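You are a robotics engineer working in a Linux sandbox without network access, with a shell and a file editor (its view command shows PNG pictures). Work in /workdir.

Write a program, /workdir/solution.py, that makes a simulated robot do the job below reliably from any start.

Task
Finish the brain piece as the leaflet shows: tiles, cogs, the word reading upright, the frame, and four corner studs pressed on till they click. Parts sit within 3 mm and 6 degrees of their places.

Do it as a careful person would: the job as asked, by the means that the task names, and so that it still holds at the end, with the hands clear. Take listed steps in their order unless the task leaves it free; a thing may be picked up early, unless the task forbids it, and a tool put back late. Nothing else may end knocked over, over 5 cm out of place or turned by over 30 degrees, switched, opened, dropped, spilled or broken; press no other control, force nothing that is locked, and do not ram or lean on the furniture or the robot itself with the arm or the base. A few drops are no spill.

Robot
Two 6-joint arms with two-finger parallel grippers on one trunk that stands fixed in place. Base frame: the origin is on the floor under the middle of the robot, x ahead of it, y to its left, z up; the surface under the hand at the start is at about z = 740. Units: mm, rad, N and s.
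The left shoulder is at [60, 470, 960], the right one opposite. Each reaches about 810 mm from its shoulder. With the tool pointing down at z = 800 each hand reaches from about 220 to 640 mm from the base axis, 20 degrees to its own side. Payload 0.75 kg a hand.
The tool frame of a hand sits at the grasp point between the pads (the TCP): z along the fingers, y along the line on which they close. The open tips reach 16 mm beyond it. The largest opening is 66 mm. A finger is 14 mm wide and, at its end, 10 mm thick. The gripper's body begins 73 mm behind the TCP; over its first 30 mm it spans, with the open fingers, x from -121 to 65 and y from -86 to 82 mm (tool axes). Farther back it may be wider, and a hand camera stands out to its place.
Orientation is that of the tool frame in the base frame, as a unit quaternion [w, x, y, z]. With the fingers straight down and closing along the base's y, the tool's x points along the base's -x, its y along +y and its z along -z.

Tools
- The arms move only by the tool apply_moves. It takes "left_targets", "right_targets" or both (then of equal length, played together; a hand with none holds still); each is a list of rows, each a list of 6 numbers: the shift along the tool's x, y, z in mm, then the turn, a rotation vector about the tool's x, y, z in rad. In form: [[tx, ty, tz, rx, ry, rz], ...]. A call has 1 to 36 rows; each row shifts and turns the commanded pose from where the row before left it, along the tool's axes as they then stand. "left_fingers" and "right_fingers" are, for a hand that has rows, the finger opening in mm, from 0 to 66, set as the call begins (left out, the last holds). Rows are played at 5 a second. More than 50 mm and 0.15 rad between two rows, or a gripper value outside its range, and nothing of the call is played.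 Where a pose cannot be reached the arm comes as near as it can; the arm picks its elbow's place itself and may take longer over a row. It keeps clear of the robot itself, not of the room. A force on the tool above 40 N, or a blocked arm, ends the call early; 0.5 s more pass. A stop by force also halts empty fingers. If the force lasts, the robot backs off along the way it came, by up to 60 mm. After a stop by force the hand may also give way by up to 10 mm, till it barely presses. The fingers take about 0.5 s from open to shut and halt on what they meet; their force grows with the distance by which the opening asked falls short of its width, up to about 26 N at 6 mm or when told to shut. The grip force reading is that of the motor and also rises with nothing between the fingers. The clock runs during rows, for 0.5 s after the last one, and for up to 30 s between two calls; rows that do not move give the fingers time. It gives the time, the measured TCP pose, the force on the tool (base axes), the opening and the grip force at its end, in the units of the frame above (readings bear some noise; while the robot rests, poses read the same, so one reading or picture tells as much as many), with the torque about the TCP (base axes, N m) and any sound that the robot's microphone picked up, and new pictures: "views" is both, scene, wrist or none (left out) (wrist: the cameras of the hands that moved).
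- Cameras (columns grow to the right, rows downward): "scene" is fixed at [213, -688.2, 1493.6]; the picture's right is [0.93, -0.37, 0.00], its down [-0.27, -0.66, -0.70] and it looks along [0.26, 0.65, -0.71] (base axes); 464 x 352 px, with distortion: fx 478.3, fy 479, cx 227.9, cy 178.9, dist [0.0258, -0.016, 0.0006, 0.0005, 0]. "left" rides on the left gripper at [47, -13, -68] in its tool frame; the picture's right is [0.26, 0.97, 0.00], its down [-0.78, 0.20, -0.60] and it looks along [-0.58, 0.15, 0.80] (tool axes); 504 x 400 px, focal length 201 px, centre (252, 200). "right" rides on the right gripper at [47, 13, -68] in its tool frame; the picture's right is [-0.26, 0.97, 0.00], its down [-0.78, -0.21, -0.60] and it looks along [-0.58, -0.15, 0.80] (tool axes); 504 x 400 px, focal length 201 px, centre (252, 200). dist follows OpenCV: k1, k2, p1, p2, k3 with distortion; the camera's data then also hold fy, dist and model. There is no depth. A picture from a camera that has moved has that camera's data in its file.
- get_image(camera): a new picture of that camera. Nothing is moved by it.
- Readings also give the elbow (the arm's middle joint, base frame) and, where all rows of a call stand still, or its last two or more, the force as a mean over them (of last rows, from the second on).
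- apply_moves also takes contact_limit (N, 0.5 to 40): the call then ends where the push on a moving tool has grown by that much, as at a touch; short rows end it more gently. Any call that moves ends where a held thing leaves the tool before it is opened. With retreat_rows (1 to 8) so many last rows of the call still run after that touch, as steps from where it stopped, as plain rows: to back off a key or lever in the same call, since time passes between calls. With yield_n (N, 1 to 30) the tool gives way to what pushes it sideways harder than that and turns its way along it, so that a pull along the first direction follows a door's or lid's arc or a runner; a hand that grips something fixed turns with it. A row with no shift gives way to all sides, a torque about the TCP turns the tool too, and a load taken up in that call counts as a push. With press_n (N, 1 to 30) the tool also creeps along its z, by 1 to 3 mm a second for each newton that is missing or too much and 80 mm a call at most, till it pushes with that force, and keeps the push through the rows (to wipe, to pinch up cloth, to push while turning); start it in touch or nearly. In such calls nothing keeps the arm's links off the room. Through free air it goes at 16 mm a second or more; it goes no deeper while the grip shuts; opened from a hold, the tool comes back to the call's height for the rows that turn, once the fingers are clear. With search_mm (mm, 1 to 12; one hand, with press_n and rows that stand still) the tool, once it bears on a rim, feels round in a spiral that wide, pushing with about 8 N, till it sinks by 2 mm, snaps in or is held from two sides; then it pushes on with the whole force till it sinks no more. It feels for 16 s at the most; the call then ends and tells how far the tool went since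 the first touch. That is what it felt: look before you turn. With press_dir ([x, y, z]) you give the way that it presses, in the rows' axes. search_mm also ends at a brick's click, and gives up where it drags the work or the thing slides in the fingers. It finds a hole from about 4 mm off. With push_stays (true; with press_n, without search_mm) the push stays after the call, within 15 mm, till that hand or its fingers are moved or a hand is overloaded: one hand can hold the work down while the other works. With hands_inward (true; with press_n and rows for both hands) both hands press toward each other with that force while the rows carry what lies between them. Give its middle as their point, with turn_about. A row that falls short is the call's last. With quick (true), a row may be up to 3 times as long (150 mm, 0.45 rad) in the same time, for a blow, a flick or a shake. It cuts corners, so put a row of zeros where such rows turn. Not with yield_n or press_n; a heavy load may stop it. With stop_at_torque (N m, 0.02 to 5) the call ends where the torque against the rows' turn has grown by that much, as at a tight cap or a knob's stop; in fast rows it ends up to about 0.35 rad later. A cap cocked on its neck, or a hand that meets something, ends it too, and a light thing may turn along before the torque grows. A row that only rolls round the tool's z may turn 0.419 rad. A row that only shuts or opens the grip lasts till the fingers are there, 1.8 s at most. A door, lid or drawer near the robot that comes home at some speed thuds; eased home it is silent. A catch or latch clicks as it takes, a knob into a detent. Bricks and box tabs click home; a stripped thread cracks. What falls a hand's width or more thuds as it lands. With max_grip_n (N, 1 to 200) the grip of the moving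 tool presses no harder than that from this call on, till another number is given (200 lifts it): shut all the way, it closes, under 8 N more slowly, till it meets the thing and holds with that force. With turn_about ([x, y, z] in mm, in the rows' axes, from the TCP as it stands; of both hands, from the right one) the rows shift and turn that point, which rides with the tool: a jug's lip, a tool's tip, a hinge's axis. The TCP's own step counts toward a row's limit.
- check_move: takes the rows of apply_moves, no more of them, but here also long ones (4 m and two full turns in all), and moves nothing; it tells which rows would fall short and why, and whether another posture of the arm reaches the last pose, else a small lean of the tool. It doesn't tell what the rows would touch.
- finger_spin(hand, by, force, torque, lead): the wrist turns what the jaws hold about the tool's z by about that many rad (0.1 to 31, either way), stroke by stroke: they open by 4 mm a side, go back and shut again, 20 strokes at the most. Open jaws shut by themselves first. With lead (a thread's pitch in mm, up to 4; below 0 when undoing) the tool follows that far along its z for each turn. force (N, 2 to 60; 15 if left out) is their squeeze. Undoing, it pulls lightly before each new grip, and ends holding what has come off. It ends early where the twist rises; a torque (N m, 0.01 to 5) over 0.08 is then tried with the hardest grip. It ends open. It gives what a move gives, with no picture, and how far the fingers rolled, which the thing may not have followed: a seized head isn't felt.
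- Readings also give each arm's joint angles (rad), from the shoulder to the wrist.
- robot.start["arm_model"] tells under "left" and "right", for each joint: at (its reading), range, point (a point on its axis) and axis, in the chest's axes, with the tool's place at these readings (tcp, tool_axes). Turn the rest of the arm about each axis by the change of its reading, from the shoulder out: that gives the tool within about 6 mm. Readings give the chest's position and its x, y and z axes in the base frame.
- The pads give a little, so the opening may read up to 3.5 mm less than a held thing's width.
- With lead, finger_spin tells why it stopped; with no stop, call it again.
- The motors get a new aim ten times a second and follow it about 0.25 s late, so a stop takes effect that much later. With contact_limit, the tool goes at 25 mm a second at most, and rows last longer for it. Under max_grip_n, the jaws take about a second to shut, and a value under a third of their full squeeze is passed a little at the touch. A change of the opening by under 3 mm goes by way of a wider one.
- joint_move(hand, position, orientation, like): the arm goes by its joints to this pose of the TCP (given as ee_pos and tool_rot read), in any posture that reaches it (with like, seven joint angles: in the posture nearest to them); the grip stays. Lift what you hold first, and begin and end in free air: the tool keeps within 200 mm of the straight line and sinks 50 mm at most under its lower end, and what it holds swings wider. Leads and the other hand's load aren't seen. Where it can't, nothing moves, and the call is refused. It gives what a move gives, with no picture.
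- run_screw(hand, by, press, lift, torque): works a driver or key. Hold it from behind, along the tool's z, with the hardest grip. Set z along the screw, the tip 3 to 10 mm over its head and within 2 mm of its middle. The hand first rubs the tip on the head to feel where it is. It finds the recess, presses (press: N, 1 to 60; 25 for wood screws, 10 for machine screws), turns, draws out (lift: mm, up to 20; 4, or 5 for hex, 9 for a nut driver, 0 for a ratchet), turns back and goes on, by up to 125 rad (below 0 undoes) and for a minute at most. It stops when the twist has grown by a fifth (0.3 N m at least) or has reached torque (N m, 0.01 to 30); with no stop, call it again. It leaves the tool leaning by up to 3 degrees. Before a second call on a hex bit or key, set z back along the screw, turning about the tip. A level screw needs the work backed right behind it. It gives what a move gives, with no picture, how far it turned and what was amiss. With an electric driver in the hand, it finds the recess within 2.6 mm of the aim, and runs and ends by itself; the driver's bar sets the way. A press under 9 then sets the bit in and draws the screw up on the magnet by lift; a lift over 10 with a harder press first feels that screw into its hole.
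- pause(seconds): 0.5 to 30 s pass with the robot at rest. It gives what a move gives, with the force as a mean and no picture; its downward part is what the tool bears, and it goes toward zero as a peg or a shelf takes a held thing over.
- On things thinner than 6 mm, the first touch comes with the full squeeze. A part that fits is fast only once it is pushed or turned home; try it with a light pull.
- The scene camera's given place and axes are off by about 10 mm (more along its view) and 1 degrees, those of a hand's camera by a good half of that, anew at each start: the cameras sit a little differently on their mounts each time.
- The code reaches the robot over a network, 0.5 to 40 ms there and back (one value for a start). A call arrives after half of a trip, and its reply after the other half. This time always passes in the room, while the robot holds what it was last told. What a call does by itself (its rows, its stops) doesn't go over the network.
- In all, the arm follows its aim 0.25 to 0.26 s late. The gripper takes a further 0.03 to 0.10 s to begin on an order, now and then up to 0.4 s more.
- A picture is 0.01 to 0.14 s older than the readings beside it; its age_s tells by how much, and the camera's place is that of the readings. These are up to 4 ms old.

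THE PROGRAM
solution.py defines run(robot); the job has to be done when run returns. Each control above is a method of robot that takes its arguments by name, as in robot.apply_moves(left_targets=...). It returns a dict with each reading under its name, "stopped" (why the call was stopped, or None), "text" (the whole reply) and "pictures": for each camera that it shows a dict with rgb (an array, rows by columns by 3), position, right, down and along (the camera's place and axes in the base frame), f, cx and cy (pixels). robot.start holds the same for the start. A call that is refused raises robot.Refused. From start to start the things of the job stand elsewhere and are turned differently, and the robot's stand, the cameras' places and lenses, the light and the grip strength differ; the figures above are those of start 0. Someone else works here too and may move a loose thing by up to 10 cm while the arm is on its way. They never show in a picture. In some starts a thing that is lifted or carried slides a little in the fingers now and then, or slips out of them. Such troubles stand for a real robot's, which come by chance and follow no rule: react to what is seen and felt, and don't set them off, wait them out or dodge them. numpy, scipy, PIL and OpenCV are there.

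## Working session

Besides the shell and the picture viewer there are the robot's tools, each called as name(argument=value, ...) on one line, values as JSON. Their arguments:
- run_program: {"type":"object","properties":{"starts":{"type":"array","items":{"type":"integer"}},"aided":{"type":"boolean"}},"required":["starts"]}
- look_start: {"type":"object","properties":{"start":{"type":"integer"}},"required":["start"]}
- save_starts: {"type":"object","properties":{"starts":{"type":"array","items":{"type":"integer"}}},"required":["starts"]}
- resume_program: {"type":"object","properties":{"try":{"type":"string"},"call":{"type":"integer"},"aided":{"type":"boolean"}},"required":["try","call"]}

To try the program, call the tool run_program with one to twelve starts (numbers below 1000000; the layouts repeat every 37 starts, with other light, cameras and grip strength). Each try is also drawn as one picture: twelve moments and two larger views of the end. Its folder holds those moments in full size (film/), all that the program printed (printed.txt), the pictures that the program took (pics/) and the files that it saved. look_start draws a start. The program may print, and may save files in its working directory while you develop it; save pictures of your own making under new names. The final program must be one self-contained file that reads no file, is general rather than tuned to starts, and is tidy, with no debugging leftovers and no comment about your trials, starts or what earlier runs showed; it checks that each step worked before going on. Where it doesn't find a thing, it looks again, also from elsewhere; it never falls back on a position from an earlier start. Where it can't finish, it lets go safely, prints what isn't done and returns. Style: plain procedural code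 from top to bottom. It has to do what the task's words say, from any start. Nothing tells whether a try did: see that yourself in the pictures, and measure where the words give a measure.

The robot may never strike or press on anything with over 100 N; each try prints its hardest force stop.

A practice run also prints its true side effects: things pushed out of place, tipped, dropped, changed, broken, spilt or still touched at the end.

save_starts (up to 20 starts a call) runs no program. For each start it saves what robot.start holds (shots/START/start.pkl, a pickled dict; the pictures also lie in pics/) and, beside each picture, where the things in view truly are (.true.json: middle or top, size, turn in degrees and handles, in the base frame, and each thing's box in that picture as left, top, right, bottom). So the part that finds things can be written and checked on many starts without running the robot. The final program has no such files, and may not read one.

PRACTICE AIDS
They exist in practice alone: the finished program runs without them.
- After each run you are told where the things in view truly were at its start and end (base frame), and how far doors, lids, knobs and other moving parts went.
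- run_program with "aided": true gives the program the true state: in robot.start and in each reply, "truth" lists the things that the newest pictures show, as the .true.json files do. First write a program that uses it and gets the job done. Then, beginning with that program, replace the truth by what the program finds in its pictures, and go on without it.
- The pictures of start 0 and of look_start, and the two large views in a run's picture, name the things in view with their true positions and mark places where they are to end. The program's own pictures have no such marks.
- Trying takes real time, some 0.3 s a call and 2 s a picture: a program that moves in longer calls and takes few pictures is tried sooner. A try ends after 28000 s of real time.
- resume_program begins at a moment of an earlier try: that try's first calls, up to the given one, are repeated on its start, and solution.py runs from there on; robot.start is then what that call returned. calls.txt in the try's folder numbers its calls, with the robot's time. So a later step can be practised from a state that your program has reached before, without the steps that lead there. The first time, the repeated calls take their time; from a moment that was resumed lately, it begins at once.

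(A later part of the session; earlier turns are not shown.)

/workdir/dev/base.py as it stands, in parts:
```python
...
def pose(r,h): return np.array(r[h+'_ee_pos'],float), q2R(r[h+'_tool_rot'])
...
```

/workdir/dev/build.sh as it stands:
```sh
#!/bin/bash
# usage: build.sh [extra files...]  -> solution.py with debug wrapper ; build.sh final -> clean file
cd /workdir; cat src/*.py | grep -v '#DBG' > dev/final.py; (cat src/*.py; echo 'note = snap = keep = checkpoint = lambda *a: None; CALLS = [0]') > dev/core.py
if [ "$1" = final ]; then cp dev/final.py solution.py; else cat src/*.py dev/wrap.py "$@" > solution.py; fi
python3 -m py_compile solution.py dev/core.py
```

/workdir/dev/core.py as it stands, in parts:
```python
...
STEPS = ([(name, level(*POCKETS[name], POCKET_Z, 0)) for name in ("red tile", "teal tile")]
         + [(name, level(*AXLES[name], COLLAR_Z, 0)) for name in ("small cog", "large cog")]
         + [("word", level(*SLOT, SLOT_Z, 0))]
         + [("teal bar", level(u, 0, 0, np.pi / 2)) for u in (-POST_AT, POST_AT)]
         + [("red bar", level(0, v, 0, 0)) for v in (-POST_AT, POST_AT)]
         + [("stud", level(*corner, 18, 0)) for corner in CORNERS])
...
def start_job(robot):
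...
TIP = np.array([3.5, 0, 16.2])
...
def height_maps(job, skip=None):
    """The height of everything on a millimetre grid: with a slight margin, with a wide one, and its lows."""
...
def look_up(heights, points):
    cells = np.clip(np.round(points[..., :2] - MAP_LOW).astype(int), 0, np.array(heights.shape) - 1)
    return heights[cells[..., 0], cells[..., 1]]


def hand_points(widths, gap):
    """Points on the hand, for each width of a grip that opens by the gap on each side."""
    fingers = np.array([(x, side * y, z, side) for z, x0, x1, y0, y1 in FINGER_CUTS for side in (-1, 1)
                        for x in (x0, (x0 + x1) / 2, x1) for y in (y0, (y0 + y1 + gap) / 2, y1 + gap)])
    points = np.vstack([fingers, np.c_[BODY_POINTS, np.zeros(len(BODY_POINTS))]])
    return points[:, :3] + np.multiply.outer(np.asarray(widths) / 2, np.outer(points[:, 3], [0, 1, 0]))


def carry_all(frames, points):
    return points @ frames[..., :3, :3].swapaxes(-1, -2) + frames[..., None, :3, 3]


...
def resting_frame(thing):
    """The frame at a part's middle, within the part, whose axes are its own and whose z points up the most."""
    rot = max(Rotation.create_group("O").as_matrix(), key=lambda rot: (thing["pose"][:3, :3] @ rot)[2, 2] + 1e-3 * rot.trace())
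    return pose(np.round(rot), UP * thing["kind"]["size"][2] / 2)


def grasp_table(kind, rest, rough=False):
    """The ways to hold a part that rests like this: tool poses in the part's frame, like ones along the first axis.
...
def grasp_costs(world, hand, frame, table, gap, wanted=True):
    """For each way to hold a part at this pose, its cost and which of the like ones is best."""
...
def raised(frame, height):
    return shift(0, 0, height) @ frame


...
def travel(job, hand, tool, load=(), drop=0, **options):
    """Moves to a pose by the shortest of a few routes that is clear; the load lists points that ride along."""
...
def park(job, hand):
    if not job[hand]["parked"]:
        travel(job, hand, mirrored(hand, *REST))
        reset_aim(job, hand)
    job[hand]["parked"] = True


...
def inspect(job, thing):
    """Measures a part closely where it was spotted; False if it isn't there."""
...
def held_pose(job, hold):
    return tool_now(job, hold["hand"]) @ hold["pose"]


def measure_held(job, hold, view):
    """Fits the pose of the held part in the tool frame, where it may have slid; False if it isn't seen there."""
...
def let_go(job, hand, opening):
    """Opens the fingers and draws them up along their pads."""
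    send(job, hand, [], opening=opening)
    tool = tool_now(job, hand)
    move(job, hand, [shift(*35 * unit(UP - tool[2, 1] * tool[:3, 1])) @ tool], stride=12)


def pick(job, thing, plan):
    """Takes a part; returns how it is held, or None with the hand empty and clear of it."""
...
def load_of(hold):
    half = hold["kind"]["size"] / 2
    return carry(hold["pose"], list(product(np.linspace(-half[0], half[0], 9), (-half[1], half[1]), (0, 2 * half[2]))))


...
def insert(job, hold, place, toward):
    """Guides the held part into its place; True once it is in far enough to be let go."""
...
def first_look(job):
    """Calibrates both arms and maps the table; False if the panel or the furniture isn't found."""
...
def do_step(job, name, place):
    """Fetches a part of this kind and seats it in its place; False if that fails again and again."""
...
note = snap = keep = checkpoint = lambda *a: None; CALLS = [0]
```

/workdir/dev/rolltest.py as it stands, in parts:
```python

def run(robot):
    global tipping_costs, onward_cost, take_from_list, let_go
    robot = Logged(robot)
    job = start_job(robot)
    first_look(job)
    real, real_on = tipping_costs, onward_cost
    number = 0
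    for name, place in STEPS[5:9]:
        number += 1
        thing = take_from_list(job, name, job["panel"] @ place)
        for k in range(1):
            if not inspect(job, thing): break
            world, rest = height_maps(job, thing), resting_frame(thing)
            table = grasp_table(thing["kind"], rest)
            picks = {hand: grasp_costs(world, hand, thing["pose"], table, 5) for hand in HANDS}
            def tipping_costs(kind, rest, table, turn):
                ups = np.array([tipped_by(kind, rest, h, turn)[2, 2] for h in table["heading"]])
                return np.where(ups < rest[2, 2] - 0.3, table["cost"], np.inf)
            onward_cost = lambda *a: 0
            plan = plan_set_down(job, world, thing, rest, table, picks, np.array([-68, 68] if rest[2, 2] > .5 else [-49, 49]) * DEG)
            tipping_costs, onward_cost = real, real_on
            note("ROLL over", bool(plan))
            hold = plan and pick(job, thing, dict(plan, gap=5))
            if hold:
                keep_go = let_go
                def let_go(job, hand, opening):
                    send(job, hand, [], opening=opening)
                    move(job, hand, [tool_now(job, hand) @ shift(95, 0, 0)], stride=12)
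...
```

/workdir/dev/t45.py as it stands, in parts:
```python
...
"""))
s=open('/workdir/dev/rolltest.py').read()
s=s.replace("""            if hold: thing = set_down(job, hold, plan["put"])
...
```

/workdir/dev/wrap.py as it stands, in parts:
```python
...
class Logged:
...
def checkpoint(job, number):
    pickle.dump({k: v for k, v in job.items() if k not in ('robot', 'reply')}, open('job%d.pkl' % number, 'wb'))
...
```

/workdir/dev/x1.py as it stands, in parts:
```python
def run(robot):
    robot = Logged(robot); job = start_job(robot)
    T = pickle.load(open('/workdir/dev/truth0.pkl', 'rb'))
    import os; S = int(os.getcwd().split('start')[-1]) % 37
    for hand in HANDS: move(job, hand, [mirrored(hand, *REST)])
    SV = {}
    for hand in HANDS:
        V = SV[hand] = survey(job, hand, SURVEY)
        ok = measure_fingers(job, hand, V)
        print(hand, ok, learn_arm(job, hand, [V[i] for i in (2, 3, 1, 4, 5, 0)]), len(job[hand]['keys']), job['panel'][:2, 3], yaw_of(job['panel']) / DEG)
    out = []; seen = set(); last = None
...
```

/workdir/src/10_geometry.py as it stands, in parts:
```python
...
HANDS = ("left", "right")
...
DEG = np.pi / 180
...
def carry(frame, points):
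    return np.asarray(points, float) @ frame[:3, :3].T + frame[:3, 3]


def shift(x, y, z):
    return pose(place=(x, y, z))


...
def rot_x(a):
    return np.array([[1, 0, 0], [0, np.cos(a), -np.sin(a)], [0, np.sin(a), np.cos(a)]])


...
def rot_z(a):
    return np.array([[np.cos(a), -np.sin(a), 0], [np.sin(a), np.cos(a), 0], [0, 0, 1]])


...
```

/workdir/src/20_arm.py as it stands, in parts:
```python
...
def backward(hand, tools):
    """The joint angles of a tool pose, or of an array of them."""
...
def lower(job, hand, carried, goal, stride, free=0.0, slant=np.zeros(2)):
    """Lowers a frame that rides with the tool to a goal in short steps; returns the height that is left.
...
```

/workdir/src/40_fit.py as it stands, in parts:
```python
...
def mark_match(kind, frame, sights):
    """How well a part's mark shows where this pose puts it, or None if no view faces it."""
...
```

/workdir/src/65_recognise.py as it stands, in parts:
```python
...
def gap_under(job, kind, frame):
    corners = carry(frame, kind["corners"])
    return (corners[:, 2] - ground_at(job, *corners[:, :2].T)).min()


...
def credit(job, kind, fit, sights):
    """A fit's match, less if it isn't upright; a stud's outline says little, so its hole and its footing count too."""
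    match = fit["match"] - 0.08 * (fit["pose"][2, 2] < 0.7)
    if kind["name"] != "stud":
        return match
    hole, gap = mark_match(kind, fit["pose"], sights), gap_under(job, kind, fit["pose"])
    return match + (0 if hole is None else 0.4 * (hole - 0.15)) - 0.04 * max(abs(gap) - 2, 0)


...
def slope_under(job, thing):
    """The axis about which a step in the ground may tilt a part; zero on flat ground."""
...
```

run_program(starts=[33,20], aided=true)

```text
start 33: the program ran to its end; ended at 2657 s after 1742 calls; force stops 13, the hardest at 40 N; side effects: none; picture: runs/023_start33/film.png
truly, at the start (base frame, mm): mounted brain panel middle [402.0, 0.0, 764.0], turned -90.0 degrees; teal flower tile middle [470.0, 173.0, 754.0], turned -92.0 degrees; red flower tile middle [531.0, 111.0, 754.0], turned 100.0 degrees; large cog middle [482.0, 422.0, 744.0], turned -163.0 degrees; small cog middle [361.0, -224.0, 750.0], turned 68.0 degrees; word block middle [580.0, -184.0, 753.0], turned 97.0 degrees; teal frame bar middle [545.0, 280.0, 755.0], turned -169.0 degrees; red frame bar middle [507.0, -245.0, 755.0], turned -90.0 degrees; teal frame bar middle [422.0, 350.0, 755.0], turned 0.0 degrees; red frame bar middle [610.0, -315.0, 754.0], turned -130.0 degrees; corner stud middle [267.0, 205.0, 748.0], turned -129.0 degrees; corner stud middle [541.0, -92.0, 754.0], turned -31.0 degrees; corner stud middle [332.0, -305.0, 754.0], turned 172.0 degrees; corner stud middle [440.0, -250.0, 754.0], turned -70.0 degrees; gray project board middle [442.0, 0.0, 743.0], turned -90.0 degrees
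truly, at the end (base frame, mm): mounted brain panel middle [421.0, 7.0, 764.0], turned -87.0 degrees; teal flower tile middle [471.0, 172.0, 754.0], turned -92.0 degrees; large cog middle [482.0, 422.0, 744.0], turned -163.0 degrees; small cog middle [362.0, -225.0, 750.0], turned 68.0 degrees; word block middle [583.0, -188.0, 753.0], turned 97.0 degrees; teal frame bar middle [416.0, 94.0, 765.0], turned -177.0 degrees; red frame bar middle [333.0, 2.0, 765.0], turned -87.0 degrees; teal frame bar middle [425.0, -81.0, 765.0], turned -177.0 degrees; red frame bar middle [513.0, 188.0, 755.0], turned -30.0 degrees; corner stud middle [267.0, 205.0, 748.0], turned -129.0 degrees; corner stud middle [542.0, -93.0, 754.0], turned -31.0 degrees; corner stud middle [333.0, -306.0, 754.0], turned 172.0 degrees; corner stud middle [441.0, -251.0, 754.0], turned -69.0 degrees; red t-shirt middle [412.0, -750.0, 742.0]
 hand): the held thing left the tool; the commanded pose is now the measured one
The left arm was stopped: stopped in row 1 (left hand): the force on the tool passed its limit at 40 N (the readings are from after the stop); the commanded pose is now the measured one
The left arm was stopped: stopped in row 5 (left hand): the force on the tool passed its limit at 40 N (the readings are from after the stop); the commanded pose is now the measured one
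The left arm was stopped: stopped in row 1 (left hand): the force on the tool passed its limit at 40 N (the readings are from after the stop); the commanded pose is now the measured one
The left arm was stopped: stopped in row 12 (left hand): the force on the tool passed its limit at 40 N (the readings are from after the stop); the commanded pose is now the measured one
The left arm was stopped: stopped in row 1 (left hand): the force on the tool passed its limit at 40 N (the readings are from after the stop); the commanded pose is now the measured one
The left arm was stopped: stopped in row 1 (left hand): the force on the tool passed its limit at 40 N (the readings are from after the stop); the commanded pose is now the measured one
The left arm was stopped: stopped in row 8 (left hand): the force on the tool passed its limit at 40 N (the readings are from after the stop); the commanded pose is now the measured one
The left arm was stopped: stopped in row 1 (left hand): the force on the tool passed its limit at 40 N (the readings are from after the stop); the commanded pose is now the measured one
The left arm was stopped: stopped in row 1 (left hand): the force on the tool passed its limit at 40 N (the readings are from after the stop); the commanded pose is now the measured one
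The left arm was stopped: stopped in row 5 (left hand): the force on the tool passed its limit at 40 N (the readings are from after the stop); the commanded pose is now the measured one
The left arm was stopped: stopped in row 4 (left hand): the force on the tool passed its limit at 40 N (the readings are from after the stop); the commanded pose is now the measured one
The left arm was stopped: stopped in row 4 (left hand): the force on the tool passed its limit at 40 N (the readings are from after the stop); the commanded pose is now the measured one
The left arm was stopped: stopped in row 1 (left hand): the force on the tool passed its limit at 40 N (the readings are from after the stop); the commanded pose is now the measured one

start 20: the program ran to its end; ended at 582 s after 345 calls; force stops 0; side effects: none; picture: runs/023_start20/film.png
truly, at the start (base frame, mm): mounted brain panel middle [402.0, 0.0, 764.0], turned -90.0 degrees; teal flower tile middle [496.0, 236.0, 754.0], turned -26.0 degrees; red flower tile middle [270.0, -99.0, 751.0], turned -121.0 degrees; large cog middle [266.0, 162.0, 748.0], turned 13.0 degrees; small cog middle [576.0, 32.0, 750.0], turned 41.0 degrees; word block middle [490.0, 168.0, 753.0], turned 5.0 degrees; teal frame bar middle [422.0, 295.0, 755.0], turned 0.0 degrees; red frame bar middle [471.0, -330.0, 755.0], turned -99.0 degrees; teal frame bar middle [499.0, 367.0, 755.0], turned -7.0 degrees; red frame bar middle [565.0, -245.0, 755.0], turned -90.0 degrees; corner stud middle [381.0, 166.0, 754.0], turned 0.0 degrees; corner stud middle [417.0, 241.0, 754.0], turned -36.0 degrees; corner stud middle [528.0, -26.0, 754.0], turned 81.0 degrees; corner stud middle [637.0, -285.0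, 748.0], turned -44.0 degrees; gray project board middle [442.0, 0.0, 743.0], turned -90.0 degrees; brain piece leaflet middle [712.0, 0.0, 873.0], turned -90.0 degrees
truly, at the end (base frame, mm): mounted brain panel middle [403.0, 1.0, 764.0], turned -90.0 degrees; teal flower tile middle [496.0, 236.0, 754.0], turned -26.0 degrees; red flower tile middle [270.0, -99.0, 751.0], turned -120.0 degrees; large cog middle [266.0, 162.0, 748.0], turned 13.0 degrees; small cog middle [576.0, 32.0, 750.0], turned 41.0 degrees; word block middle [490.0, 168.0, 753.0], turned 5.0 degrees; teal frame bar middle [403.0, 90.0, 765.0], turned 0.0 degrees; red frame bar middle [491.0, 2.0, 765.0], turned -90.0 degrees; teal frame bar middle [404.0, -87.0, 765.0], turned -180.0 degrees; red frame bar middle [315.0, 1.0, 765.0], turned -90.0 degrees; corner stud middle [381.0, 166.0, 754.0], turned 0.0 degrees; corner stud middle [380.0, 240.0, 754.0], turned -137.0 degrees; corner stud middle [528.0, -26.0, 754.0], turned 81.0 degrees; corner stud middle [637.0, -285.0, 748.0], turned -44.0 degrees; red t-shirt middle [412.0, -750.0, 742.0]
```

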